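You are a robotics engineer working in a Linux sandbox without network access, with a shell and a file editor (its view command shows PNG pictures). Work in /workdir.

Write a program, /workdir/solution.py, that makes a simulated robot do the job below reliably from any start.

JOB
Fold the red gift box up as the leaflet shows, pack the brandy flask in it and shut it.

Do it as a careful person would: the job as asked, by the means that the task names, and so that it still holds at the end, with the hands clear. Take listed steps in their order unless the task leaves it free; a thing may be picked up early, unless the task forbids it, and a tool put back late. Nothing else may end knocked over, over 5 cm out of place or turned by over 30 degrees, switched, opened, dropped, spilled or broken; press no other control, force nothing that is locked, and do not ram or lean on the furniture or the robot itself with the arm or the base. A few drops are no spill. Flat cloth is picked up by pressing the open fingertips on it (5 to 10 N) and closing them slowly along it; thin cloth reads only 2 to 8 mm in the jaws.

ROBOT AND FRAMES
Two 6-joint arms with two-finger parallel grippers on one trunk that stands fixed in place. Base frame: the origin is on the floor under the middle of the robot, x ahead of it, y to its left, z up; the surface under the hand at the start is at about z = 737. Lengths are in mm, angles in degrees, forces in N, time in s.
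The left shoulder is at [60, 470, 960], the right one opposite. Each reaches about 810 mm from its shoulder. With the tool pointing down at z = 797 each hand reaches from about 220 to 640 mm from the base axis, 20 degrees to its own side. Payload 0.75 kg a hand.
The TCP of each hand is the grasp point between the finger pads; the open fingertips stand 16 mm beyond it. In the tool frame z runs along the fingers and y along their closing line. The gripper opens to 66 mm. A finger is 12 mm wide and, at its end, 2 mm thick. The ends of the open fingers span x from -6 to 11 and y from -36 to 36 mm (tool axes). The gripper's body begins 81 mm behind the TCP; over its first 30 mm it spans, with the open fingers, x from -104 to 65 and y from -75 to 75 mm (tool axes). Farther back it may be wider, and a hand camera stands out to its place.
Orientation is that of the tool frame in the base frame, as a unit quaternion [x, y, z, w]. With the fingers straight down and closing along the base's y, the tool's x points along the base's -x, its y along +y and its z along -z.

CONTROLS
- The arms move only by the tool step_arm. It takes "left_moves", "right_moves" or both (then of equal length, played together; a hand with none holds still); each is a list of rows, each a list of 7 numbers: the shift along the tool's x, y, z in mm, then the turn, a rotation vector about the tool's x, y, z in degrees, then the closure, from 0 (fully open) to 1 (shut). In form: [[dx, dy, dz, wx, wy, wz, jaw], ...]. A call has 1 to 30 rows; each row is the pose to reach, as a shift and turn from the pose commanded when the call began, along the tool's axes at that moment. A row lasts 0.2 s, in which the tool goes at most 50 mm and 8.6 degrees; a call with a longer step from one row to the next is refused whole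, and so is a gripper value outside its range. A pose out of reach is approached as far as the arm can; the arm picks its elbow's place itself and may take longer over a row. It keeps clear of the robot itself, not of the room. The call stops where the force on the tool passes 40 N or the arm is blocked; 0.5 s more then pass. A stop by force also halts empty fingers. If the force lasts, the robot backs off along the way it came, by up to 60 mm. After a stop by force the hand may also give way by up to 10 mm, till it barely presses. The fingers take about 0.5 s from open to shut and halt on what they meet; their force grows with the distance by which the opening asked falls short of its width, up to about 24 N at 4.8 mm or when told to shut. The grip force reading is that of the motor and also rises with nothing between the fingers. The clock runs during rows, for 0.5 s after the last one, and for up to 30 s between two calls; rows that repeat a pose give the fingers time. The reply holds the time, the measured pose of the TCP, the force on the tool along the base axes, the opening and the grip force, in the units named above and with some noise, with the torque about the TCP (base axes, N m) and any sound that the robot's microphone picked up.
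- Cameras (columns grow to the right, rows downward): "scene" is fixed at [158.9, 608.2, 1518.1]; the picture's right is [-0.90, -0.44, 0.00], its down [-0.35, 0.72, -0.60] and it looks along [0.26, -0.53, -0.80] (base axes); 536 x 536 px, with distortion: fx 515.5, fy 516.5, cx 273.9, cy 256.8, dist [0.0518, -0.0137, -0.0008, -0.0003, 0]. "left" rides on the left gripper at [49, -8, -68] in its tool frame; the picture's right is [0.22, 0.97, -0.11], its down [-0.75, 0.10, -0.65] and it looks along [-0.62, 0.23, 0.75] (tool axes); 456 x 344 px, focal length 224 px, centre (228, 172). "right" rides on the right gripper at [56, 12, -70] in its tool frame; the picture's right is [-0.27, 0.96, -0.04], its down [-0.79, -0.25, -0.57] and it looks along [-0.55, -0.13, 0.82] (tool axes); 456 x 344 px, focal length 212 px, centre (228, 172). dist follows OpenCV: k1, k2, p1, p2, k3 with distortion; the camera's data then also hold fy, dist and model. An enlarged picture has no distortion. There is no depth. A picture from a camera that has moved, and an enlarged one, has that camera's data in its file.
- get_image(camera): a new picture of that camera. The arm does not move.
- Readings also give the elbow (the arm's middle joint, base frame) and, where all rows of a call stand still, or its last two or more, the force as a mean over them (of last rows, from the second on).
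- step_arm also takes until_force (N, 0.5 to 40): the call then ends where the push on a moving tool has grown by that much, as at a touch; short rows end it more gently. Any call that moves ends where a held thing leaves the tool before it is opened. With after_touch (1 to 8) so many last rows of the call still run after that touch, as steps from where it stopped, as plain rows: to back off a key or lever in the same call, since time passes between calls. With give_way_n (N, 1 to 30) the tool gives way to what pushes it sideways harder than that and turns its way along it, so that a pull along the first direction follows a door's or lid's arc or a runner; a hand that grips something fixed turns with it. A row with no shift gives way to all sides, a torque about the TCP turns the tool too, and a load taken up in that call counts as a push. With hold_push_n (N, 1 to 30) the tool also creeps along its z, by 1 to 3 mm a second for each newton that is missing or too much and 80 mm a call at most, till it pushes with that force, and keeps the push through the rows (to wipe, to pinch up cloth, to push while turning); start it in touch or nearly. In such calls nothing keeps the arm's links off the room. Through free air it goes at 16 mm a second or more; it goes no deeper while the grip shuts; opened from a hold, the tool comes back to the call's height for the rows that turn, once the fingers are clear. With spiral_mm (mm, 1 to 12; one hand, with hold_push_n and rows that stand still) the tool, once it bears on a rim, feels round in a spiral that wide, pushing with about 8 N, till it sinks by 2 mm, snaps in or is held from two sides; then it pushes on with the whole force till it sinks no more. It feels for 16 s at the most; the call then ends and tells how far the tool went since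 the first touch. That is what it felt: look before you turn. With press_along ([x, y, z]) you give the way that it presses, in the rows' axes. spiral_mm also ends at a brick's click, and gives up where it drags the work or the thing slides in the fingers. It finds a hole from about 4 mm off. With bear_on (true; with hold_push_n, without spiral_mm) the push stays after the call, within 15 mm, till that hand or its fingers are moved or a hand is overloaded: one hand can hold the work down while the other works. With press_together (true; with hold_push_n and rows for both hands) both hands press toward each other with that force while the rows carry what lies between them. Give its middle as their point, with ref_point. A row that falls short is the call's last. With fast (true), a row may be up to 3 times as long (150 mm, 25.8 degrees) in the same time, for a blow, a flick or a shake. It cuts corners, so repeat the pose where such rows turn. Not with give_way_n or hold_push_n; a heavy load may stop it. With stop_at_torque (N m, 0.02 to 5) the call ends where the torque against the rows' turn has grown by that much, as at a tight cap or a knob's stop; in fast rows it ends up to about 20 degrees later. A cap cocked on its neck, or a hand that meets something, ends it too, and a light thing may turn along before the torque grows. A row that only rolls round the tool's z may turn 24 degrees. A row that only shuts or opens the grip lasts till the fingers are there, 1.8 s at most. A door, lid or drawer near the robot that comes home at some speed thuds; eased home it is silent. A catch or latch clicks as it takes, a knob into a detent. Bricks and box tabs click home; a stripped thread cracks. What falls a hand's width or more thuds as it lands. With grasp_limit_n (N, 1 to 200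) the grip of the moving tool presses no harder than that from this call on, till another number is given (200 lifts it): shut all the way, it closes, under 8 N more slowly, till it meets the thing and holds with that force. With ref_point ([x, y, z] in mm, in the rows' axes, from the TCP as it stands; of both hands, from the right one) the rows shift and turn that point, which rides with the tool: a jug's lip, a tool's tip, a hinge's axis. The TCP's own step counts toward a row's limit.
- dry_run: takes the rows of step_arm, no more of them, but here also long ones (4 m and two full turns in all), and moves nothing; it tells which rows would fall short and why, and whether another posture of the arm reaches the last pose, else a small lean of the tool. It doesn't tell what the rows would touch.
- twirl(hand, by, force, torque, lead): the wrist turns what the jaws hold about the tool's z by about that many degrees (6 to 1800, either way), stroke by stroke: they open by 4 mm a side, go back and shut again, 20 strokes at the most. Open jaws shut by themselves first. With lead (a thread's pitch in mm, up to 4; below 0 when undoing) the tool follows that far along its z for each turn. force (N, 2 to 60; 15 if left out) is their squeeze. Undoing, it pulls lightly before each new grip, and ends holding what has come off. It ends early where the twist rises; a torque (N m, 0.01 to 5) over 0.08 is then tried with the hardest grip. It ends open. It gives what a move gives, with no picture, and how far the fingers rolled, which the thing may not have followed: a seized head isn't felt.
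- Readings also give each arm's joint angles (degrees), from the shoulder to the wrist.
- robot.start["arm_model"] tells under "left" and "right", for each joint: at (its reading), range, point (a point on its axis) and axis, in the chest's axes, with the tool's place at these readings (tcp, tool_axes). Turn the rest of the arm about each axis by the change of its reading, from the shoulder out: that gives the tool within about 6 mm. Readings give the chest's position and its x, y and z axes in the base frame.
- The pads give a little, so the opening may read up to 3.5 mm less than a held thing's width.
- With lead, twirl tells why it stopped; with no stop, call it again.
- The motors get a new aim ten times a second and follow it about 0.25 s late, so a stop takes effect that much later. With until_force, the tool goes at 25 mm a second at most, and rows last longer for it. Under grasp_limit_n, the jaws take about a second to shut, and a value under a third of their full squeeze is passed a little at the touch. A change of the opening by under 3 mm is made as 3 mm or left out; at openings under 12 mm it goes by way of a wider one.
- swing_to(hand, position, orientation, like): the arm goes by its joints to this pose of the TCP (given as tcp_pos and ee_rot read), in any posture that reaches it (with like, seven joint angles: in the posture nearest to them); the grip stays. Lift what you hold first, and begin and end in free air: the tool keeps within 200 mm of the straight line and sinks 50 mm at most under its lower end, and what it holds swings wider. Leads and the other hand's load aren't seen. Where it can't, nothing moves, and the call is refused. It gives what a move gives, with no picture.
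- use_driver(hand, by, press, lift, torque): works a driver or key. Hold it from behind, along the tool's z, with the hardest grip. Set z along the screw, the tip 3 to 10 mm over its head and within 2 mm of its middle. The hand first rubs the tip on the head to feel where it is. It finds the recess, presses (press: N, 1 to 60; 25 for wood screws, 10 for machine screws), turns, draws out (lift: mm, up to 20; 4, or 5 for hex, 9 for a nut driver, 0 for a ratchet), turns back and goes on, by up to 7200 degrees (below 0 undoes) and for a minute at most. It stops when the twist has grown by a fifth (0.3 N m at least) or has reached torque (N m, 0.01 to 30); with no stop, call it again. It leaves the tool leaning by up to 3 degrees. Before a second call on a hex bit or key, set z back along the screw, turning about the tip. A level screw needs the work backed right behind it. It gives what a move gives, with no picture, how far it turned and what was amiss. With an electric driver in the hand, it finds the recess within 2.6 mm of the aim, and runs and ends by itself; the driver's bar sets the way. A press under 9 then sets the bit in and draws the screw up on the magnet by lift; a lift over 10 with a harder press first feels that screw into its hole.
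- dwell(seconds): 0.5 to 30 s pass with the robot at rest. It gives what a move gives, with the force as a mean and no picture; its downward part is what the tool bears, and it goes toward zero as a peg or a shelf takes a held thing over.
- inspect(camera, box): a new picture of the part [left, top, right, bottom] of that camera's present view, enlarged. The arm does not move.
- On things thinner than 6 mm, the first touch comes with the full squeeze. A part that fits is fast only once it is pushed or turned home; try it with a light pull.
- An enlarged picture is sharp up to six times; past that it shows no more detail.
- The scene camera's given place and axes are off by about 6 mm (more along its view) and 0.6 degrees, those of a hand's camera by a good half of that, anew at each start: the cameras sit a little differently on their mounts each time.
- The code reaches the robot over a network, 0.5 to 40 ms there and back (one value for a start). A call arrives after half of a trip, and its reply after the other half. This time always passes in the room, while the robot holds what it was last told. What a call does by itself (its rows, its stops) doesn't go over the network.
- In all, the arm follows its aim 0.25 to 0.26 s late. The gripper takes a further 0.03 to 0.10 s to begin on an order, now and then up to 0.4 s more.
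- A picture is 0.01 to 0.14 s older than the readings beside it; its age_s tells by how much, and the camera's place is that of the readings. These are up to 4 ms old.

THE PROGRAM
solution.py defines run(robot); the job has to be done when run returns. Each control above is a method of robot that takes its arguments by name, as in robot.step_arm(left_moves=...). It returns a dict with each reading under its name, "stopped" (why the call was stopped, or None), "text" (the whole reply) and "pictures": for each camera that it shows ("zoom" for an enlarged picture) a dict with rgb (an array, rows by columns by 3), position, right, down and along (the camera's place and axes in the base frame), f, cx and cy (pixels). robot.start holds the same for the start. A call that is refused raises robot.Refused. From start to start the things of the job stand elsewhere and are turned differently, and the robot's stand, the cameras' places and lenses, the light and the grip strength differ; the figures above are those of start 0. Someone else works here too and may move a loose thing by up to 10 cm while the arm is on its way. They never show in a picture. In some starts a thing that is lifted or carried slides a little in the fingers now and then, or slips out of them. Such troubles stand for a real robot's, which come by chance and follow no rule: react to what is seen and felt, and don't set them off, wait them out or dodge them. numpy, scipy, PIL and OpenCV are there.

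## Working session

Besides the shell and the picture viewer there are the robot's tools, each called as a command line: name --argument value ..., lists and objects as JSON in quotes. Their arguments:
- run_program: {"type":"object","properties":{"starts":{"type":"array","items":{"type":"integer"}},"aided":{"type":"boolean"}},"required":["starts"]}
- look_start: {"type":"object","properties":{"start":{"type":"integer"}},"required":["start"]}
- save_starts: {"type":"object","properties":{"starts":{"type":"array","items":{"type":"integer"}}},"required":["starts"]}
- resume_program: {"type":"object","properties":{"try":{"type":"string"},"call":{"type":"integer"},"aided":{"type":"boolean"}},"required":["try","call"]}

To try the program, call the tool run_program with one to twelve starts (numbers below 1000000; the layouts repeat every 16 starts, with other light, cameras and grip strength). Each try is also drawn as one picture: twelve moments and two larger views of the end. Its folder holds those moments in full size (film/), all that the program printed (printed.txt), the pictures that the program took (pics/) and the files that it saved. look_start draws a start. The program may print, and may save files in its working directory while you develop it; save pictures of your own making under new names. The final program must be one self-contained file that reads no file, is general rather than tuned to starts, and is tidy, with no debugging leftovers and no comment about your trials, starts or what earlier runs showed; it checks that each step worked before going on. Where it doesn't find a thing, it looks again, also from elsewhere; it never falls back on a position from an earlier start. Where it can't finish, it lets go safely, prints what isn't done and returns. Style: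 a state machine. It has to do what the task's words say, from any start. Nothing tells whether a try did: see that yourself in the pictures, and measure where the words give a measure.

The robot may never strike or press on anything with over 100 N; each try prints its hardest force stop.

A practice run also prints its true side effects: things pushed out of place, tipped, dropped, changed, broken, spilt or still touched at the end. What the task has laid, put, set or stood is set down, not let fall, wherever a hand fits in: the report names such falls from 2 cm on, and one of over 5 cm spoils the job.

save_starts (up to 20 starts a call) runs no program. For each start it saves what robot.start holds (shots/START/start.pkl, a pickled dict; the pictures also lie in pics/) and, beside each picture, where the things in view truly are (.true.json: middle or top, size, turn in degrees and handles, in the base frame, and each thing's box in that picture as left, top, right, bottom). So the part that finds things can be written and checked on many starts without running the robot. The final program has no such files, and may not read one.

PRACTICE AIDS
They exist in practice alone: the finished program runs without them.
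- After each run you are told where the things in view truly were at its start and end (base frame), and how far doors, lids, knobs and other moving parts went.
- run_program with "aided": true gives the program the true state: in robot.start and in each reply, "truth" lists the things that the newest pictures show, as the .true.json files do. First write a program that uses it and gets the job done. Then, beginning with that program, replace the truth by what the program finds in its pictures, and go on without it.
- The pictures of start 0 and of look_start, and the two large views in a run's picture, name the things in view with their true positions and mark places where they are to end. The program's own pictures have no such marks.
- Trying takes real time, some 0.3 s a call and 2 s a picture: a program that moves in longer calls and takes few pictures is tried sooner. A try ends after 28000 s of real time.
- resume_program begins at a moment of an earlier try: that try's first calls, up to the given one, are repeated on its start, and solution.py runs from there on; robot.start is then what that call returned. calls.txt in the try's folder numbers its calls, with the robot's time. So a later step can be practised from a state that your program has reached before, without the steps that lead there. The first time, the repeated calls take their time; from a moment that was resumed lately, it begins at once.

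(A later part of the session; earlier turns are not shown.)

View /workdir/dbg/m.png

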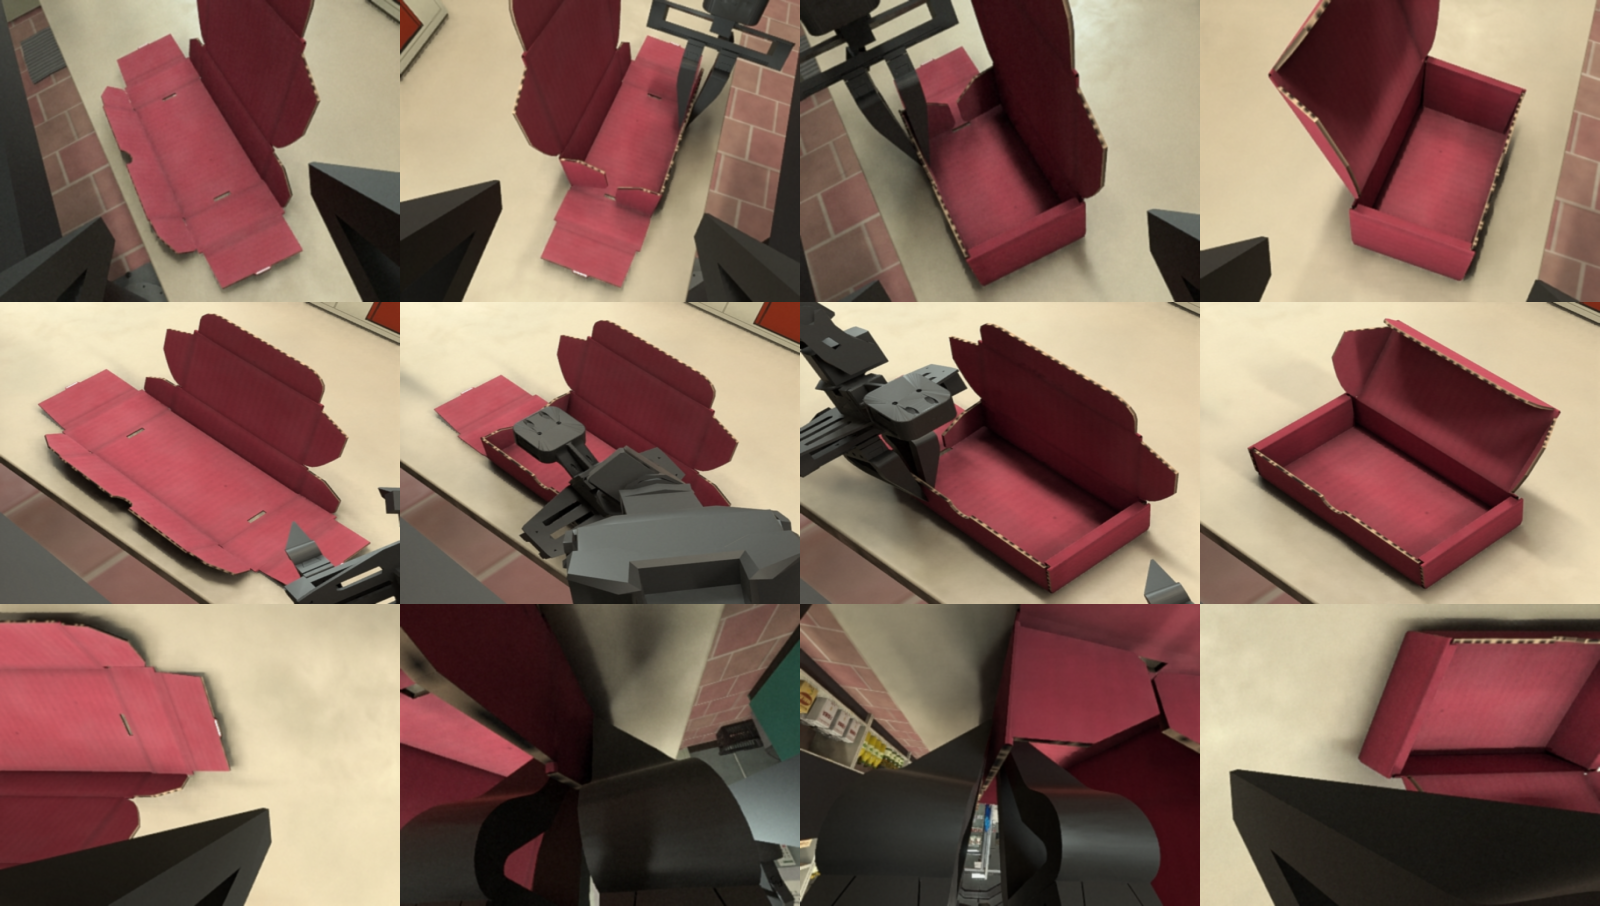

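```bash
cd /workdir && wc -l src/*.py && cat src/a_kin.py src/b_model.py
```

```text
  194 src/a_kin.py
  143 src/b_model.py
  200 src/c_motion.py
  276 src/d_vision.py
  106 src/e_look.py
  362 src/f_fold.py
  142 src/g_plan.py
  231 src/h_job.py
 1654 total
"""Fold the gift box, pack the flask and shut the lid.

Lengths are in mm, angles in degrees, forces in N.  The box frame has X toward the lid,
Y to the left and its origin on the table under the middle of the box's floor.
"""
import re
from collections import namedtuple
from functools import lru_cache
from itertools import product

import cv2
import numpy as np
from scipy.ndimage import distance_transform_edt
from scipy.spatial import ConvexHull
from scipy.spatial.distance import cdist
from scipy.spatial.transform import Rotation

HANDS = ('left', 'right')
SIDE = {'left': 1, 'right': -1}
OTHER = {'left': 'right', 'right': 'left'}
UP = np.array([0., 0., 1.])


class Trouble(Exception):
    """A step did not go as planned."""


# ---------------------------------------------------------------- geometry

def cos(angle):
    return np.cos(np.radians(angle))


def sin(angle):
    return np.sin(np.radians(angle))


def atan2(y, x):
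    return np.degrees(np.arctan2(y, x))


def acos(x):
    return np.degrees(np.arccos(np.clip(x, -1, 1)))


def wrap(angle, period=360):
    return (np.asarray(angle) + period / 2) % period - period / 2


def norm(v):
    return np.linalg.norm(v, axis=-1)


def rx(angle):
    c, s = cos(angle), sin(angle)
    return np.array([[1, 0, 0], [0, c, -s], [0, s, c]])


def ry(angle):
    c, s = cos(angle), sin(angle)
    return np.array([[c, 0, s], [0, 1, 0], [-s, 0, c]])


def rz(angle):
    c, s = cos(angle), sin(angle)
    return np.array([[c, -s, 0], [s, c, 0], [0, 0, 1]])


def turn_between(first, second):
    """The rotation vector, in the first frame's axes, that turns it into the second."""
    return Rotation.from_matrix(first.T @ second).as_rotvec(degrees=True)


def turn(vector):
    return Rotation.from_rotvec(vector, degrees=True).as_matrix()


def tool(heading, tilt, roll):
    """Tool axes that point toward a heading, tilted from straight down; roll 0 has the camera on top."""
    return rz(heading) @ ry(-tilt) @ rx(180) @ rz(roll)


# ---------------------------------------------------------------- the arms

UPPER_ARM = np.array([59.55, 0., 300.])
FOREARM = 300.
WRIST_TO_TCP = 199.8
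TCP_TO_TIP = np.array([2., 0., 16.])
JOINT_MIN = np.array([-175., -104, 2, -175, 3, -176])
JOINT_MAX = np.array([175., 70, 178, 175, 126, 176])
SERVO_STIFFNESS = np.array([43, 265, 227, 78, 37, 10.4])      # N m / rad
SERVO_FRICTION = np.array([.31, .57, .35, .10, .14, .26])     # degrees of lag
LINK_MOMENTS = np.array([5.02, 2.49, .15])                    # N m with the link level
OPEN = 66.


def shoulder(hand):
    return np.array([60., 470. * SIDE[hand], 960.])


def chain(hand, q):
    """The TCP's place and axes, and a point on and the direction of each joint's axis."""
    waist = rz(q[0])
    upper = waist @ ry(q[1])
    fore = upper @ ry(q[2] - 90)
    rolled = fore @ rx(q[3])
    bent = rolled @ ry(q[4])
    root = shoulder(hand)
    elbow = root + upper @ UPPER_ARM
    wrist = elbow + fore[:, 0] * FOREARM
    points = np.array([root, root, elbow, wrist, wrist, wrist])
    axes = np.array([UP, waist[:, 1], waist[:, 1], fore[:, 0], rolled[:, 1], bent[:, 0]])
    return wrist + bent[:, 0] * WRIST_TO_TCP, bent @ rx(q[5]) @ ry(90), points, axes


def forward(hand, q):
    return chain(hand, q)[:2]


def jacobian(hand, q):
    """How the fingertips move with each joint, in mm per radian."""
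    tcp, axes, points, joint_axes = chain(hand, q)
    return np.cross(joint_axes, tcp + axes @ TCP_TO_TIP - points).T


def inverse(hand, tcp, axes):
    """The joint angles for a pose of the TCP, or None if it is too far away."""
    wrist = tcp - axes[:, 2] * WRIST_TO_TCP - shoulder(hand)
    span, upper = norm(wrist), norm(UPPER_ARM)
    if span > upper + FOREARM - 1:
        return None
    heading = atan2(wrist[1], wrist[0])
    slope = atan2(wrist[2], norm(wrist[:2]))
    upper_slope = slope + acos((upper ** 2 + span ** 2 - FOREARM ** 2) / (2 * upper * span))
    fore_slope = slope - acos((FOREARM ** 2 + span ** 2 - upper ** 2) / (2 * FOREARM * span))
    lift = atan2(UPPER_ARM[2], UPPER_ARM[0]) - upper_slope
    m = (rz(heading) @ ry(-fore_slope)).T @ axes @ ry(-90)
    return np.array([heading, lift, 90 - fore_slope - lift,
                     atan2(m[1, 0], -m[2, 0]), acos(m[0, 0]), atan2(m[0, 1], m[0, 2])])


def sag(hand, q):
    """How far each joint gives under the arm's own weight."""
    _, axes, points, joint_axes = chain(hand, q)
    links = np.array([(points[2] - points[1]) / 300, (points[3] - points[2]) / 300, axes[:, 2]])
    levers = joint_axes @ np.cross(links, -UP).T
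    levers[2:, 0] = levers[3:, 1] = 0
    return np.degrees(levers @ LINK_MOMENTS / SERVO_STIFFNESS)


def joint_signs(hand):
    return np.where([1, 0, 0, 1, 0, 1], -SIDE[hand], 1)


def read_joints(hand, reading):
    """The joint angles in a reading, refined by the finer reading of the TCP's place."""
    q = np.delete(np.array(reading[hand + '_joint angles'], float), 2) * joint_signs(hand)
    miss = np.array(reading[hand + '_tcp_pos']) - forward(hand, q)[0]
    q[:3] += np.degrees(np.linalg.lstsq(jacobian(hand, q)[:, :3], miss, rcond=.05)[0])
    return q


def hand_blocks(gap):
    """Middles and half sizes of blocks that enclose the gripper, from the point between the fingertips."""
    blocks = [(-30, 30, -75, 75, 95, 120), (-106, -50, -23, 23, 112, 155), (43, 65, -20, 20, 80, 100),
              (-50, 60, -15, 15, 100, 150), (-40, 40, -40, 40, 120, 235)]
    for near, far, half in ((0, 10, 7), (10, 22, 10), (22, 40, 14), (40, 58, 19), (58, 95, 28)):
        back = gap / 2 + min(28, 1.5 + .14 * (near + 2 * far))
        blocks += [(-half, half, gap / 2, back, near, far), (-half, half, -back, -gap / 2, near, far)]
    blocks = np.array(blocks, float)
    low, high = blocks[:, ::2], blocks[:, 1::2]
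    return (low + high) / 2 * [1, 1, -1], (high - low) / 2


BLOCK_GRID = np.array([(x, y, z) for x in (-1, 0, 1) for y in (-1, -.5, 0, .5, 1) for z in (-1, 0, 1)])


def hand_points(tip, axes, gap):
    middles, halves = hand_blocks(gap)
    return (middles[:, None] + halves[:, None] * BLOCK_GRID).reshape(-1, 3) @ axes.T + tip


def hand_distance(tip, axes, gap, points):
    """How far the nearest of the points is from the gripper."""
    middles, halves = hand_blocks(gap)
    out = np.abs(((points - tip) @ axes)[:, None] - middles) - halves
    return (norm(np.maximum(out, 0)) + np.minimum(out.max(2), 0)).min()


def beam_distance(points):
    """How far the nearest of the points is from the cross beam of the robot's own frame."""
    return np.hypot(np.maximum(points[:, 0] - 178, 0), np.maximum(np.abs(points[:, 2] - 814.5) - 24.5, 0)).min()


# ---------------------------------------------------------------- the box

CARD = 3.
USUAL_SIZE = (185., 102., 50.)
Panel = namedtuple('Panel', 'parent hinge outward outline')


@lru_cache(16)
def cut_net(length, width, height):
    """The panels of the flat blank, parents first, with outlines in the box frame."""
    l, w = length / 2, width / 2
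    wall_end, ear, wall_top = l - 3.1, w - 4.2, w + height
    outer, top, inner = l + height, l + height + 6.7, l + 2 * height + 4
    lid, lid_end, wing, tuck_end = width - 2.7, l - 10.8, height - 9.8, l - 15.8
    tuck = wall_top + lid + height - 6
    ear_outline = [(w + 3.8, wall_end), (w + 3.8, wall_end + ear - 3.5), (w + 7.8, wall_end + ear),
                   (w + .63 * height, wall_end + ear), (wall_top - 3.4, wall_end + ear / 2),
                   (wall_top - 1.8, wall_end)]
    wing_shape = ((0, 0), (.012, .16), (.047, .35), (.11, .51), (.195, .68), (.42, 1), (.755, 1))
    wing_outline = [(wall_top + 3.3 + a * lid, lid_end + b * wing) for a, b in wing_shape]
    wing_outline.append((wall_top + lid - 6.5, lid_end))
    tuck_outline = [(wall_top + lid, tuck_end)]
    tuck_outline += [(tuck - 22 + 22 * sin(a), tuck_end - 22 + 22 * cos(a)) for a in (0, 30, 60, 90)]
    front_outline = [(11 - wall_top, 2), (7.5 - wall_top, 8), (-wall_top, 11.5), (-wall_top, wall_end),
                     (-w, wall_end)]

    def whole(half):
        return half + [(x, -y) for x, y in half[::-1]]

    net = {'base': Panel(None, None, None, whole([(-w, l), (w, l)])),
           'front': Panel('base', (-w, 0), (-1, 0), whole(front_outline)),
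           'back': Panel('base', (w, 0), (1, 0), whole([(w, wall_end), (wall_top, wall_end)])),
           'lid': Panel('back', (wall_top, 0), (1, 0), whole([(wall_top, lid_end), (wall_top + lid, lid_end)])),
           'tuck': Panel('lid', (wall_top + lid, 0), (1, 0), whole(tuck_outline))}
    for hand, s in SIDE.items():
        for name, parent, hinge, outline in (
                ('front ear', 'front', wall_end, [(-x, y) for x, y in ear_outline]),
                ('back ear', 'back', wall_end, ear_outline),
                ('wing', 'lid', lid_end, wing_outline),
                ('outer', 'base', l, [(w, l), (w + 1.6, l + 6), (w + 1.6, outer), (-w - 1.6, outer),
                                      (-w - 1.6, l + 6), (-w, l)]),
                ('top', hand + ' outer', outer, [(w - 2.4, outer), (w - 2.4, top), (2.4 - w, top), (2.4 - w, outer)]),
                ('inner', hand + ' top', top, [(w - 2.4, top), (w - 5.8, inner), (5.8 - w, inner), (2.4 - w, top)])):
            net[f'{hand} {name}'] = Panel(parent, (0, s * hinge), (0, s), [(x, s * y) for x, y in outline])
    return net


def fold_net(net, angles):
    """For each panel, the turn and shift that take its flat outline to its folded place."""
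    places = {}
    for name, panel in net.items():
        if panel.parent is None:
            places[name] = np.eye(3), UP * CARD / 2
            continue
        axes, shift = places[panel.parent]
        angle = angles.get(name, 0)
        fold = ry(-angle * panel.outward[0]) if panel.outward[0] else rx(angle * panel.outward[1])
        hinge = np.array([*panel.hinge, 0.])
        places[name] = axes @ fold, shift + axes @ (hinge - fold @ hinge)
    return places


@lru_cache(16)
def net_bounds(*size):
    """For each panel, the lines that bound it: inside is where (x, y, 1) times each of them is negative."""
    net = cut_net(*size)
    lines = np.tile([0., 0., -1.], (len(net), 10, 1))
    for panel_lines, panel in zip(lines, net.values()):
        hull = ConvexHull(panel.outline).equations
        panel_lines[:len(hull)] = hull
    return lines


@lru_cache(16)
def net_rim(*size):
    """Points all round each flat panel: its number, the point and the outward direction there."""
    rows = []
    for number, (panel, usual) in enumerate(zip(cut_net(*size).values(), cut_net(*USUAL_SIZE).values())):
        corners = np.array(panel.outline)
        sides = np.roll(corners, -1, 0) - corners
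        winding = np.sign(np.sum(corners[:, 0] * sides[:, 1] - corners[:, 1] * sides[:, 0]))
        for corner, side, count in zip(corners, sides, norm(np.roll(usual.outline, -1, 0) - usual.outline) // 7):
            outward = winding * side[::-1] * [1, -1] / norm(side)
            rows += [(number, *(corner + side * (i + .5) / count), 0, *outward, 0) for i in range(int(count))]
    rows = np.array(rows)
    return rows[:, 0].astype(int), rows[:, 1:4], rows[:, 4:]


Rim = namedtuple('Rim', 'panels points outward normals')
Way = namedtuple('Way', 'tip axes gap push', defaults=(np.zeros(3),))


class Box:
    """What is believed about the box: its place, its size and the angle of each crease."""

    def __init__(self, origin, yaw, size, angles=None):
        self.origin = np.array(origin, float)
        self.yaw = float(yaw)
        self.size = np.array(size, float)
        self.angles = dict(angles or {})

    def moved(self, x, y, yaw):
        return Box([x, y, self.origin[2]], yaw, self.size, self.angles)

    @property
    def halves(self):
        """Half the length, half the width and the height."""
        return self.size * [.5, .5, 1]

    def places(self):
        """The axes and the origin of each folded panel in the base frame."""
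        axes, shifts = zip(*fold_net(cut_net(*self.size), self.angles).values())
        return rz(self.yaw) @ np.array(axes), self.origin + np.array(shifts) @ rz(self.yaw).T

    def rim(self):
        panels, points, outward = net_rim(*self.size)
        axes, shifts = (part[panels] for part in self.places())
        return Rim(panels, np.einsum('nij,nj->ni', axes, points) + shifts,
                   np.einsum('nij,nj->ni', axes, outward), axes[:, :, 2])

    def hits(self, eye, points, own):
        """How far from the eye the ray to each point first meets a panel other than its own."""
        axes, shifts = self.places()
        starts = (eye - shifts)[:, None] @ axes
        rays = (points - eye) / norm(points - eye)[:, None] @ axes
        lengths = -starts[..., 2] / (rays[..., 2] + 1e-9)
        spots = starts + rays * lengths[..., None] + UP
        met = ((spots @ net_bounds(*self.size).transpose(0, 2, 1)).max(2) < 0) & (lengths > 0)
        return np.where(met & (np.arange(len(axes))[:, None] != own), lengths, np.inf).min(0)

    def side_axes(self, hand):
        """The box's axes, mirrored so that Y points to that hand's side."""
        return rz(self.yaw) * [1, SIDE[hand], 1]

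    def way(self, hand, point, axes, gap, push=(0, 0, 0)):
        """A waypoint from the terms of the left hand, mirrored for the right one."""
        side = self.side_axes(hand)
        return Way(self.origin + side @ point, side @ axes * [1, SIDE[hand], 1], gap, side @ push)

    def local(self, hand, point):
        return (point - self.origin) @ self.side_axes(hand)
```

```bash
cd /workdir && cat src/c_motion.py src/e_look.py
```

```text
# ---------------------------------------------------------------- moving

def blend(start, goal, t):
    """The waypoint a share t of the way from one to another."""
    return Way(start.tip + (goal.tip - start.tip) * t, start.axes @ turn(turn_between(start.axes, goal.axes) * t),
               start.gap + (goal.gap - start.gap) * t, start.push + (goal.push - start.push) * t)


class Arm:
    """One arm: the errors of its joint readings and the state of its soft servos."""

    def __init__(self, hand):
        self.hand = hand
        self.offsets = np.zeros(6)
        self.shift = np.zeros(3)
        self.target = None
        self.commanded = None
        self.heading = np.zeros(6)
        self.trim = np.zeros(6)
        self.push = np.zeros(3)
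        self.gap = OPEN
        self.loaded = False
        self.adrift = False

    def pose(self, q):
        """Where the fingertips truly are at these joint readings."""
        tcp, axes = forward(self.hand, q + self.offsets)
        return tcp + axes @ TCP_TO_TIP + self.shift, axes

    def solve(self, tip, axes):
        q = inverse(self.hand, tip - axes @ TCP_TO_TIP - self.shift, axes)
        if q is None or (q - self.offsets < JOINT_MIN).any() or (q - self.offsets > JOINT_MAX).any():
            raise Trouble(f'the {self.hand} hand cannot reach {np.round(tip)}')
        return q - self.offsets

    def ease(self, *ways):
        """How far a run of poses keeps from the arm's limits and the robot's frame; below zero it is to be avoided."""
        margins, joints = [], []
        for way in ways:
            q = inverse(self.hand, way.tip - way.axes @ TCP_TO_TIP - self.shift, way.axes)
            if q is None:
                return -100.
            stretch = norm(way.tip - way.axes[:, 2] * (WRIST_TO_TCP + TCP_TO_TIP[2]) - shoulder(self.hand))
            joints.append(q - self.offsets)
            margins += [*(joints[-1] - JOINT_MIN - 5), *(JOINT_MAX - joints[-1] - 3), (540 - stretch) / 3,
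                        beam_distance(hand_points(*way[:3])) - 12]
        return min(margins) if np.abs(np.diff(joints, axis=0)).max(initial=0) < 150 else -100.

    def lead(self, previous, q, push):
        """The command that brings the joints to q and pushes, despite sag and friction."""
        self.heading = np.clip(self.heading + (q - previous) / .12, -1, 1)
        load = np.degrees(jacobian(self.hand, q + self.offsets).T @ push / 1000 / SERVO_STIFFNESS)
        return q - sag(self.hand, q) + SERVO_FRICTION * self.heading + self.trim + load


class Rig:
    """Moves both arms along waypoints."""

    def __init__(self, robot):
        self.robot = robot
        self.reading = robot.start
        self.arms = {hand: Arm(hand) for hand in HANDS}
        self.heard = ''

    def call(self, name, **arguments):
        try:
            reply = getattr(self.robot, name)(**arguments)
        except self.robot.Refused as refusal:
            raise Trouble(f'{name} was refused: {refusal}') from refusal
        self.reading = {**self.reading, **reply}
        self.heard += reply.get('text', '')
        return reply

    def joints(self, hand):
        return read_joints(hand, self.reading)

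    def gap(self, hand):
        return self.reading[hand + '_finger_gap']

    def now(self, hand):
        return Way(*self.arms[hand].pose(self.joints(hand)), self.gap(hand))

    def aim(self, hand):
        arm = self.arms[hand]
        return Way(*arm.pose(arm.target), arm.gap, arm.push)

    def wait(self, seconds):
        self.call('dwell', seconds=seconds)

    def swing(self, hand, q):
        """Go by the joints; afterwards the commanded pose is known exactly."""
        tcp, axes = forward(hand, q)
        self.call('swing_to', hand=hand, position=tcp.tolist(),
                  orientation=Rotation.from_matrix(axes).as_quat().tolist(),
                  like=np.insert(q * joint_signs(hand), 2, 0).tolist())
        arm = self.arms[hand]
        arm.commanded, arm.target, arm.push, arm.adrift = q, self.joints(hand), np.zeros(3), False

    def play(self, paths):
        """Run equally long lists of (joints, gap, push), one for each moving hand."""
        commands = {hand: [] for hand in paths}
        previous = {hand: self.joints(hand) for hand in paths}
        last = {hand: self.arms[hand].commanded for hand in paths}
        for steps in zip(*paths.values()):
            goals, parts = {}, 1
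            for hand, (q, gap, push) in zip(paths, steps):
                goals[hand] = self.arms[hand].lead(previous[hand], q, push), gap
                previous[hand] = q
                a, b = forward(hand, last[hand]), forward(hand, goals[hand][0])
                parts = max(parts, 1 + int(max(norm(a[0] - b[0]) / 45, norm(turn_between(a[1], b[1])) / 7.8)))
            for hand, (goal, gap) in goals.items():
                commands[hand] += [(q, gap) for q in np.linspace(last[hand], goal, parts + 1)[1:]]
                last[hand] = goal
        self.send(commands)
        for hand, path in paths.items():
            self.arms[hand].target, _, self.arms[hand].push = path[-1]

    def send(self, commands, **options):
        """Send lists of (joints, gap) in as many calls as it takes."""
        while any(commands.values()):
            done = self.step({hand: rows[:30] for hand, rows in commands.items()}, options)
            commands = {hand: rows[done:] for hand, rows in commands.items()}

    def step(self, commands, options):
        """Make one call and tell how many rows it got through."""
        moves = {}
        for hand, rows in commands.items():
            start, start_axes = forward(hand, self.arms[hand].commanded)
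            moves[hand + '_moves'] = []
            for q, gap in rows:
                tcp, axes = forward(hand, q)
                row = np.r_[(tcp - start) @ start_axes, turn_between(start_axes, axes), np.clip(1 - gap / OPEN, 0, 1)]
                moves[hand + '_moves'].append(row.tolist())
        reply = self.call('step_arm', **moves, **options)
        stop = reply['stopped'] or ('out of reach' if 'out of reach' in reply['text'] else '')
        done = int(re.search(r'row (\d+)', stop)[1]) if 'left the tool' in stop else len(rows)
        for hand, rows in commands.items():
            self.arms[hand].commanded, self.arms[hand].gap = rows[done - 1]
        if stop:
            self.recover(stop, any(self.arms[hand].loaded for hand in commands))
        return done

    def recover(self, stop, loaded):
        """A stop makes both arms' readings their commands; a flap sliding off the fingers is no reason for one."""
        wanted = {hand: arm.commanded for hand, arm in self.arms.items()}
        for hand, arm in self.arms.items():
            arm.commanded, arm.adrift = self.joints(hand), True
        if 'left the tool' in stop and not loaded:
            self.send({hand: [(q, arm.gap) for q in np.linspace(arm.commanded, wanted[hand], 5)[1:]]
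                       for hand, arm in self.arms.items()})
            return
        for arm in self.arms.values():
            arm.target, arm.push = arm.commanded, np.zeros(3)
        raise Trouble(f'a move ended early: {stop}')

    def move(self, step, **ways):
        """Go straight from waypoint to waypoint, at most `step` mm a row; the hands keep in time."""
        paths = {hand: [] for hand in ways}
        here = {hand: self.aim(hand) for hand in ways}
        for goals in zip(*ways.values()):
            goals = dict(zip(ways, goals))
            turns = {hand: turn_between(here[hand].axes, goals[hand].axes) for hand in ways}
            rows = 1 + int(max(max(norm(goal.tip - here[hand].tip) / step, norm(turns[hand]) / 6,
                                   norm(goal.push - here[hand].push) / 2) for hand, goal in goals.items()) - 1e-6)
            for hand, goal in goals.items():
                for t in np.arange(1, rows + 1) / rows:
                    way = blend(here[hand], goal, t)
                    paths[hand].append((self.arms[hand].solve(way.tip, way.axes), way.gap, way.push))
            here = goals
        self.play(paths)

    def go(self, hand, ways, step=10):
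        self.move(step, **{hand: ways})

    def grip(self, hand, *gaps, **options):
        """Work the fingers with the arm at rest."""
        self.send({hand: [(self.arms[hand].commanded, gap) for gap in gaps]}, **options)

    def travel(self, **goals):
        """Go through free air, evenly in the joints."""
        for hand in goals:
            if self.arms[hand].adrift:
                self.swing(hand, self.arms[hand].commanded)
        ends = {hand: self.arms[hand].solve(goal.tip, goal.axes) for hand, goal in goals.items()}
        rows = 2 + int(max(np.max(np.abs(q - self.arms[hand].target) / [4, 4, 4, 7, 7, 7]) for hand, q in ends.items()))
        for hand in goals:
            self.arms[hand].trim = np.zeros(6)
        self.play({hand: [(q, goals[hand].gap, np.zeros(3)) for q in np.linspace(self.arms[hand].target, end, rows)[1:]]
                   for hand, end in ends.items()})

    def settle(self, *hands):
        """Take out what is left between the targets and the readings."""
        arms = {hand: self.arms[hand] for hand in hands}
        for attempt in range(3):
            if all(norm(self.now(hand).tip - self.aim(hand).tip) < 1.2 for hand in hands):
                break
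            for hand, arm in arms.items():
                arm.trim = np.clip(arm.trim + .7 * (attempt > 0) * (arm.target - self.joints(hand)), -1.5, 1.5)
            self.play({hand: [(arm.target, arm.gap, arm.push)] for hand, arm in arms.items()})

# ---------------------------------------------------------------- looking

RESTING = np.array([-15., -15, 105, 0, 90, 0])
# heading, tilt, roll and distance of the camera's line of sight
TABLE_STATIONS = ((0, 15, 0, 400), (-90, 15, 0, 400))
BLANK_STATIONS = ((-90, 5, -40, 330), (-100, 30, 0, 240), (-80, 50, 0, 340), (-110, 50, 50, 320), (-60, 35, 60, 300),
                  (-90, 5, 90, 220), (-90, 30, 90, 380), (-90, 55, 100, 350), (-100, 50, 180, 320), (-70, 25, 160, 260))


class Looker:
    """Keeps what is believed about the things on the table up to date."""

    def __init__(self, robot):
        self.rig = Rig(robot)
        self.eyes = {camera: Eye(camera, robot.start, self.rig.arms.get(camera)) for camera in (*HANDS, 'scene')}
        self.box = self.flask = self.leaflet = self.table = None

    def picture(self, camera, points=None):
        """A new view; given some points, it is enlarged on them."""
        box = None if points is None else self.eyes[camera].frame(self.rig.joints(camera) if camera in HANDS else None, points)
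        if box is None:
            picture = self.rig.call('get_image', camera=camera)['pictures'][camera]
        else:
            picture = self.rig.call('inspect', camera=camera, box=box)['pictures']['zoom']
        return self.eyes[camera].view(picture, self.rig.joints(camera) if camera in HANDS else None)

    def viewpoint(self, hand, target, heading, tilt, roll, distance):
        """A pose from which the hand's camera sees the target past the fingers, kept over the near part of the table."""
        side = SIDE[hand]
        spot = target * [1, side, 1] - distance * tool(heading, tilt, 0)[:, 2]
        spot = np.clip(spot, [260, -20, TABLE_Z + 200], [380, 420, TABLE_Z + 400]) * [1, side, 1]
        eye = self.eyes[hand]
        axes = tool(side * heading, tilt, side * roll)
        axes = Rotation.align_vectors([target - spot], [axes @ eye.sight])[0].as_matrix() @ axes
        return Way(spot + axes @ (TCP_TO_TIP - eye.mount[0]), axes, OPEN)

    def rest(self, *hands):
        self.rig.travel(**{hand: Way(*self.rig.arms[hand].pose(RESTING * [SIDE[hand], 1, 1, 1, 1, 1]), OPEN)
                           for hand in hands})

    def tour(self, hand):
        """Pictures of the blank and the table from many postures of one arm."""
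        middle = self.box.origin + rz(self.box.yaw) @ [40, 0, 0]
        own_side = np.array([380., 230. * SIDE[hand], TABLE_Z])
        views = []
        for target, stations in ((own_side, TABLE_STATIONS), (middle, BLANK_STATIONS)):
            for station in stations:
                way = self.viewpoint(hand, target, *station)
                if self.rig.arms[hand].ease(way) > 0:
                    self.rig.travel(**{hand: way})
                    self.rig.wait(.5)
                    views.append(self.picture(hand))
        self.rest(hand)
        return views

    def survey(self):
        """Find everything on the table, and the robot's own errors with it."""
        for hand in HANDS:
            self.rig.swing(hand, RESTING * [SIDE[hand], 1, 1, 1, 1, 1])
        views = [self.picture('scene', np.array([425, 25, TABLE_Z]) + BLOCK_GRID * [275, 425, 0])]
        self.box = find_blank(views + [eye.first for eye in self.eyes.values()]) or find_blank(self.look_round())
        if self.box is None:
            raise Trouble('the flat box was not found')
        views += self.tour('left') + self.tour('right')
        self.box, misses = calibrate(views, self.eyes, self.box)
        for hand in HANDS:
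            if sum(view.eye is self.eyes[hand] and np.sum(np.abs(miss) < 1) > 40 for view, miss in misses.items()) < 5:
                raise Trouble(f'the pictures of the {hand} hand do not agree')
        z = self.box.origin[2]
        self.flask, self.leaflet, self.table = find_flask(views, z), find_leaflet(views, z), find_table(views, self.box)

    def look_round(self):
        """Pictures of the whole table from both hands."""
        views = []
        for hand in HANDS:
            for x, y in ((300, 250), (550, 250), (550, 0), (300, 0)):
                self.face(hand, np.array([x, y * SIDE[hand], TABLE_Z]), (-60, 30, 0, 400), (-90, 30, 0, 400))
                views.append(self.picture(hand))
            self.rest(hand)
        return views

    def face(self, hand, target, *stations):
        """Turn the hand's camera on the target from the first station that is within easy reach."""
        ways = [self.viewpoint(hand, target, *station) for station in stations]
        self.rig.travel(**{hand: max(ways, key=lambda way: min(self.rig.arms[hand].ease(way), 5))})
        self.rig.wait(.5)

    def look(self, hand, **expected):
        """Measure the box's place and creases anew; those named were just folded to about that angle."""
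        self.box.angles.update({name.replace('_', ' '): angle for name, angle in expected.items()})
        self.face(hand, self.box.origin + rz(self.box.yaw) @ [20, 20 * SIDE[hand], 20],
                  (-78, 42, 0, 380), (-60, 42, 0, 400), (-60, 55, 30, 480), (-78, 25, 0, 400))
        points = self.box.rim().points
        views = [self.picture(camera, points) for camera in (hand, 'scene', OTHER[hand])]
        self.box = self.measure(views, expected)

    def look_at_flask(self, hand):
        """Find the flask again from where the hand is, or else from all round."""
        z = self.box.origin[2]
        self.rig.wait(.5)
        views = [self.picture(hand)]
        self.flask = find_flask(views, z)
        if self.flask is not None:
            self.flask = find_flask(views, z, self.flask)
```

```bash
cd /workdir && cat src/d_vision.py
```

```text
# ---------------------------------------------------------------- seeing

CELL = 5.
TABLE_X, TABLE_Y = np.meshgrid(np.arange(0, 900, CELL), np.arange(-650, 650, CELL), indexing='ij')
TABLE_Z = 740.
RED = .2
LEAFLET_WIDTH = 420.
FLASK_HEIGHT = 25.
Place = namedtuple('Place', 'origin yaw')


def redness(rgb):
    return (rgb[..., 0] - rgb[..., 1]) / (rgb[..., 0] + rgb[..., 1] + 20)


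def table_points(z):
    return np.dstack([TABLE_X, TABLE_Y, np.full(TABLE_X.shape, z)])


def picture_pose(picture):
    return np.array(picture['position']), np.column_stack([picture[key] for key in ('right', 'down', 'along')])


class Eye:
    """A camera on an arm or in the room, with the error of its stated place."""

    def __init__(self, name, start, arm):
        self.arm = arm
        self.error = np.zeros(6)
        picture = start['pictures'][name]
        joints = read_joints(name, start) if arm else None
        self.first = self.view(picture, joints)
        self.mount, self.size = self.first.mount, picture['rgb'].shape[1::-1]
        self.sight = self.mount[1] @ [0, -sin(22), cos(22)]

    def pose(self, joints, mount):
        position, axes = mount[0] + self.error[:3], turn(self.error[3:]) @ mount[1]
        if self.arm is None:
            return position, axes
        tip, hand_axes = self.arm.pose(joints)
        return tip + hand_axes @ (position - TCP_TO_TIP), hand_axes @ axes

    def view(self, picture, joints):
        position, axes = picture_pose(picture)
        if self.arm:
            tcp, hand_axes = forward(self.arm.hand, joints)
            position, axes = (position - tcp) @ hand_axes, hand_axes.T @ axes
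        return View(picture, self, joints, (position, axes))

    def frame(self, joints, points):
        """The part of the whole picture that shows the points, or None if they are out of sight."""
        position, axes = self.pose(joints, self.mount)
        local = (points - position) @ axes
        pixels = self.first.centre + self.first.focal * local[:, :2] / np.maximum(local[:, 2:], 1)
        low, high = np.clip([pixels.min(0) - 12, pixels.max(0) + 12], 0, self.size)
        return np.r_[low, high].astype(int).tolist() if (high - low).min() > 30 else None


class View:
    """A picture with the best knowledge of where it was taken from."""

    def __init__(self, picture, eye, joints, mount):
        self.eye, self.joints, self.mount = eye, joints, mount
        self.rgb = cv2.GaussianBlur(picture['rgb'].astype(np.float32), (0, 0), .7)
        self.focal, self.centre = picture['f'], np.array([picture['cx'], picture['cy']]) - .5
        self.dark = .4 * np.percentile(self.rgb[::4, ::4, 0], 90)
        self.locate()

    def locate(self):
        self.position, self.axes = self.eye.pose(self.joints, self.mount)

    def project(self, points):
        local = (points - self.position) @ self.axes
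        return self.centre + self.focal * local[..., :2] / np.maximum(local[..., 2:], .01)

    def colours(self, pixels):
        """The colours at a grid of pixels; black outside the picture."""
        return cv2.remap(self.rgb, np.clip(pixels, -9, 9999).astype(np.float32), None, cv2.INTER_LINEAR)

    def evidence(self, pixels):
        """1 where the picture is red, -1 where it is pale, 0 where it is dark or at an end."""
        rgb = self.colours(pixels)
        return np.clip((redness(rgb) - RED) / .1, -1, 1) * (rgb[..., 0] > self.dark)


Match = namedtuple('Match', 'numbers lifts pixels normals weights')


def match_box(view, box, reach):
    """For each visible point of the box's rim, the edge in the picture within `reach` mm of it."""
    rim = box.rim()
    lifts = rim.normals * CARD / 2 * np.sign(np.sum((view.position - rim.points) * rim.normals, 1))[:, None]
    points = rim.points + lifts
    pixels, depths = view.project(points), (points - view.position) @ view.axes[:, 2]
    shown = (depths > 40) & (pixels > 0).all(1) & (pixels < view.rgb.shape[1::-1]).all(1)
    shown &= np.isinf(box.hits(view.position, rim.points + 5 * rim.outward, rim.panels))
    shown &= box.hits(view.position, points, rim.panels) > norm(points - view.position) - 2
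    numbers = np.flatnonzero(shown)
    if len(numbers) < 2:
        return None
    points, pixels, scales = points[shown], pixels[shown], depths[shown] / view.focal
    along = view.project(points + np.cross(rim.normals, rim.outward)[shown]) - pixels
    normals = along[:, ::-1] * [1, -1] / norm(along)[:, None]
    normals *= np.sign(np.sum((view.project(points + rim.outward[shown]) - pixels) * normals, 1))[:, None]
    strides = normals * np.maximum(reach / scales / 20, .5)[:, None]
    line = pixels[:, None] + strides[:, None] * np.arange(-22, 23)[:, None]
    margin = (normals * (2 + 2 / scales)[:, None])[:, None]
    tint = view.colours(line) @ [1, -1.1, 0]
    drops = tint[:, :-2] - tint[:, 2:]
    fitting = (view.evidence(line - margin) > 0) & (view.evidence(line + 1.5 * margin) < 0)
    scores = drops[:, 1:-1] * fitting[:, 2:-2] / (1 + (np.arange(-20, 21) / 25) ** 2)
    best, rows = scores.argmax(1), np.arange(len(line))
    before, peak, after = (drops[rows, best + i] for i in range(3))
    steps = best - 20 + np.clip((after - before) / np.maximum(4 * peak - 2 * before - 2 * after, 1e-6), -1, 1)
    found = scores.max(1) > 4
    parts = (numbers, lifts[shown], pixels + strides * steps[:, None], normals * scales[:, None], 1 / (1 + scales ** 2 / 2))
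    return Match(*(part[found] for part in parts))


def fit(views, build, match, values, spreads, reaches):
    """Adjust the values until the thing built from them lies on the edges in the pictures.

    Returns the values, how uncertain each still is, and the misses in each view that shows the thing.
    """
    moved = np.zeros(len(values))
    for reach in reaches:
        thing = build(values + moved * spreads)
        matches = {view: found for view in views if (found := match(view, thing, reach))}

        def misses(change):
            points = build(values + (moved + change) * spreads).rim().points
            return [np.sum((view.project(points[m.numbers] + m.lifts) - m.pixels) * m.normals, 1)
                    for view, m in matches.items()]

        miss = np.concatenate([[], *misses(0)])
        slopes = np.column_stack([np.concatenate([[], *misses(change)]) - miss for change in np.eye(len(values)) / 100]) * 100
        change = np.zeros(len(values))
        for _ in range(8):
            weights = np.concatenate([[], *(m.weights for m in matches.values())])
            weights /= (4 + reach ** 2 / 8) * (1 + ((miss + slopes @ change) / (reach / 4)) ** 2) ** 2
            firmness = (slopes.T * weights) @ slopes + np.eye(len(values))
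            change = -np.linalg.solve(firmness, slopes.T @ (weights * miss) + moved)
        moved += change
    return values + moved * spreads, spreads * np.sqrt(np.diag(np.linalg.inv(firmness))), dict(zip(matches, misses(0)))


def calibrate(views, eyes, blank):
    """Fit the errors of both arms and of all cameras, and the flat blank's place and size, to the pictures."""
    errors = [eye.error for eye in eyes.values()]
    spreads = [np.repeat([3, .4] if eye.arm else [8, .7], 3) for eye in eyes.values()]
    for hand in HANDS:
        errors += [eyes[hand].arm.offsets, eyes[hand].arm.shift]
        spreads += [[2, 1, 1, 4, 2, 4], [3, 3, 3]]

    def build(values):
        for error, part in zip(errors, np.split(values[7:], np.cumsum([len(error) for error in errors]))):
            error[:] = part
        for view in views:
            view.locate()
        return Box(values[:3], values[3], values[4:7])

    values, _, misses = fit(views, build, match_box, np.concatenate([blank.origin, [blank.yaw], blank.size, *errors]),
                            np.concatenate([[20, 20, 8, 5, 8, 7, 4], *spreads]), (60, 50, 40, 30, 20, 14, 10, 6, 4, 4))
    return build(values), misses


def best_overlay(seen, cell, radius, pattern, yaws):
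    """The score, the cell and the yaw at which a pattern, a function of x and y, fits the layers of a map best."""
    ticks = np.arange(-radius, radius + cell, cell)
    x, y = np.meshgrid(ticks, ticks, indexing='ij')
    found = []
    for yaw in yaws:
        kernels = pattern(x * cos(yaw) + y * sin(yaw), y * cos(yaw) - x * sin(yaw))
        score = sum(cv2.filter2D(np.float32(layer), -1, np.float32(kernel), borderType=cv2.BORDER_CONSTANT)
                    for layer, kernel in zip(seen, kernels))
        found.append((score.max(), np.unravel_index(score.argmax(), score.shape), yaw))
    return max(found)


def contrast(inside, around):
    """Weights that take the mean inside a region less the mean of what is round it."""
    around = around & ~inside
    return inside / inside.sum() - around / around.sum()


def on_blank(size, x, y):
    points = np.stack([x, y, np.ones_like(x)], -1)
    return np.any([(points @ lines.T).max(-1) <= 0 for lines in net_bounds(*size)], 0)


def find_blank(views, z=TABLE_Z, size=USUAL_SIZE):
    """Search the whole table for the flat blank."""
    def pattern(x, y):
        shape = on_blank(size, x, y)
        return [contrast(shape, cv2.dilate(np.uint8(shape), np.ones((9, 9))) > 0)]

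    points = table_points(z)
    seen = np.clip(sum(view.evidence(view.project(points + UP * CARD)) for view in views), -1, 1)
    score, cell, yaw = best_overlay([seen], CELL, 300, pattern, range(-180, 180, 4))
    return Box(points[cell], yaw, size) if score > .7 else None


def flask_pattern(x, y):
    """A purple dot on a pale label on an amber body."""
    dot = np.hypot(x + 18.5, y)
    label = (np.abs(x + 18.5) < 31) & (np.abs(y) < 21.5)
    outside = np.maximum(np.abs(y) - np.clip(49 - x, 9, 27), np.abs(x) - 63)
    return contrast(dot < 8, dot < 12), contrast((outside < 0) & ~label, outside < 8)


def find_flask(views, z, near=None):
    """Search the whole table, or the surroundings of an earlier find, for the flask lying at height z."""
    cell = 2.5 if near is None else .5
    if near is None:
        x, y = np.mgrid[150:800:cell, -560:560:cell]
        yaws = range(-180, 180, 10)
    else:
        x, y = np.mgrid[-90:90:cell, -90:90:cell] + near.origin[:2, None, None]
        yaws = near.yaw + np.arange(-12, 13)
    points = np.dstack([x, y, np.full(x.shape, z)])
    layers, count = 0, .002
    for view in views:
        red, green, blue = np.moveaxis(view.colours(view.project(points + UP * FLASK_HEIGHT)), -1, 0)
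        rays = view.position - points
        lit = (np.maximum(red, blue) > .8 * view.dark) * (300 * rays[..., 2] / norm(rays) ** 2) ** 4
        purple = (np.minimum(blue, red) - green - np.maximum(red - 1.4 * blue, 0)) / (blue + green + 20)
        amber = (np.minimum(green + .3 * (red - green), 2 * green - blue) - blue) / (green + blue + 20)
        layers, count = layers + lit * np.clip([purple / .12, amber / .25 - .5], 0, 1), count + lit
    score, spot, yaw = best_overlay(layers / count, cell, 75, flask_pattern, yaws)
    return Place(points[spot], yaw) if score > .6 else None


def find_leaflet(views, z):
    """The middle and the yaw of the dark line where the leaflet stands on the table."""
    points = table_points(z)
    line, count = 0, 2
    for view in views:
        before, on, behind = (view.colours(view.project(points + [step, 0, 0]))[..., 1] for step in (-14, 0, 12))
        pale = np.all([view.evidence(view.project(points + [step, 0, 0])) < -.5 for step in (-14, 0, 12)], 0)
        line, count = line + pale * np.clip(np.minimum(before, behind) / (on + 1) - 1, 0, .2), count + pale

    def pattern(x, y):
        weights = np.maximum(1 - np.abs(x) / CELL, 0) * (np.abs(y) < LEAFLET_WIDTH / 2)
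        return [weights / weights.sum()]

    _, cell, yaw = best_overlay([line / count * (TABLE_X > 400)], CELL, 215, pattern, range(-40, 41))
    return Place(points[cell], yaw)


def find_table(views, blank):
    """For each cell, how far it is from the edge of the table; the table has the colour that is round the blank."""
    points = table_points(blank.origin[2])
    covered = on_blank(blank.size, *np.moveaxis(blank.local('left', points), -1, 0)[:2])
    away = distance_transform_edt(~covered) * CELL
    votes = 0
    for view in views:
        rgb = view.colours(view.project(points))
        lit, hue = rgb[..., 0] > view.dark, np.diff(np.log(rgb + 10))
        beside = lit & (away > 10) & (away < 50)
        if beside.sum() > 300:
            alike = (norm(hue - np.median(hue[beside], 0)) < .11) & (rgb[..., 1] > .7 * np.median(rgb[beside, 1]))
            votes += lit * np.where(alike, 1, -1)
    votes, fits = np.where(covered, .5, np.clip(votes / 3, -1, 1) - .2), []
    for yaw in range(-30, 31):
        x, y, _ = np.moveaxis((points - blank.origin) @ rz(yaw), -1, 0)
        rooms = []
        for outward, band in ((-x, np.abs(y) < 400), (y, np.abs(x - 100) < 130), (-y, np.abs(x - 100) < 130)):
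            sums = np.cumsum(np.histogram(outward[band], np.arange(0, 900, CELL), weights=votes[band])[0])
            rooms.append((sums.argmax() + 1) * CELL - outward)
        room = np.min(rooms, 0)
        fits.append((votes[room > 0].sum(), yaw, room))
    return max(fits)[2]
```

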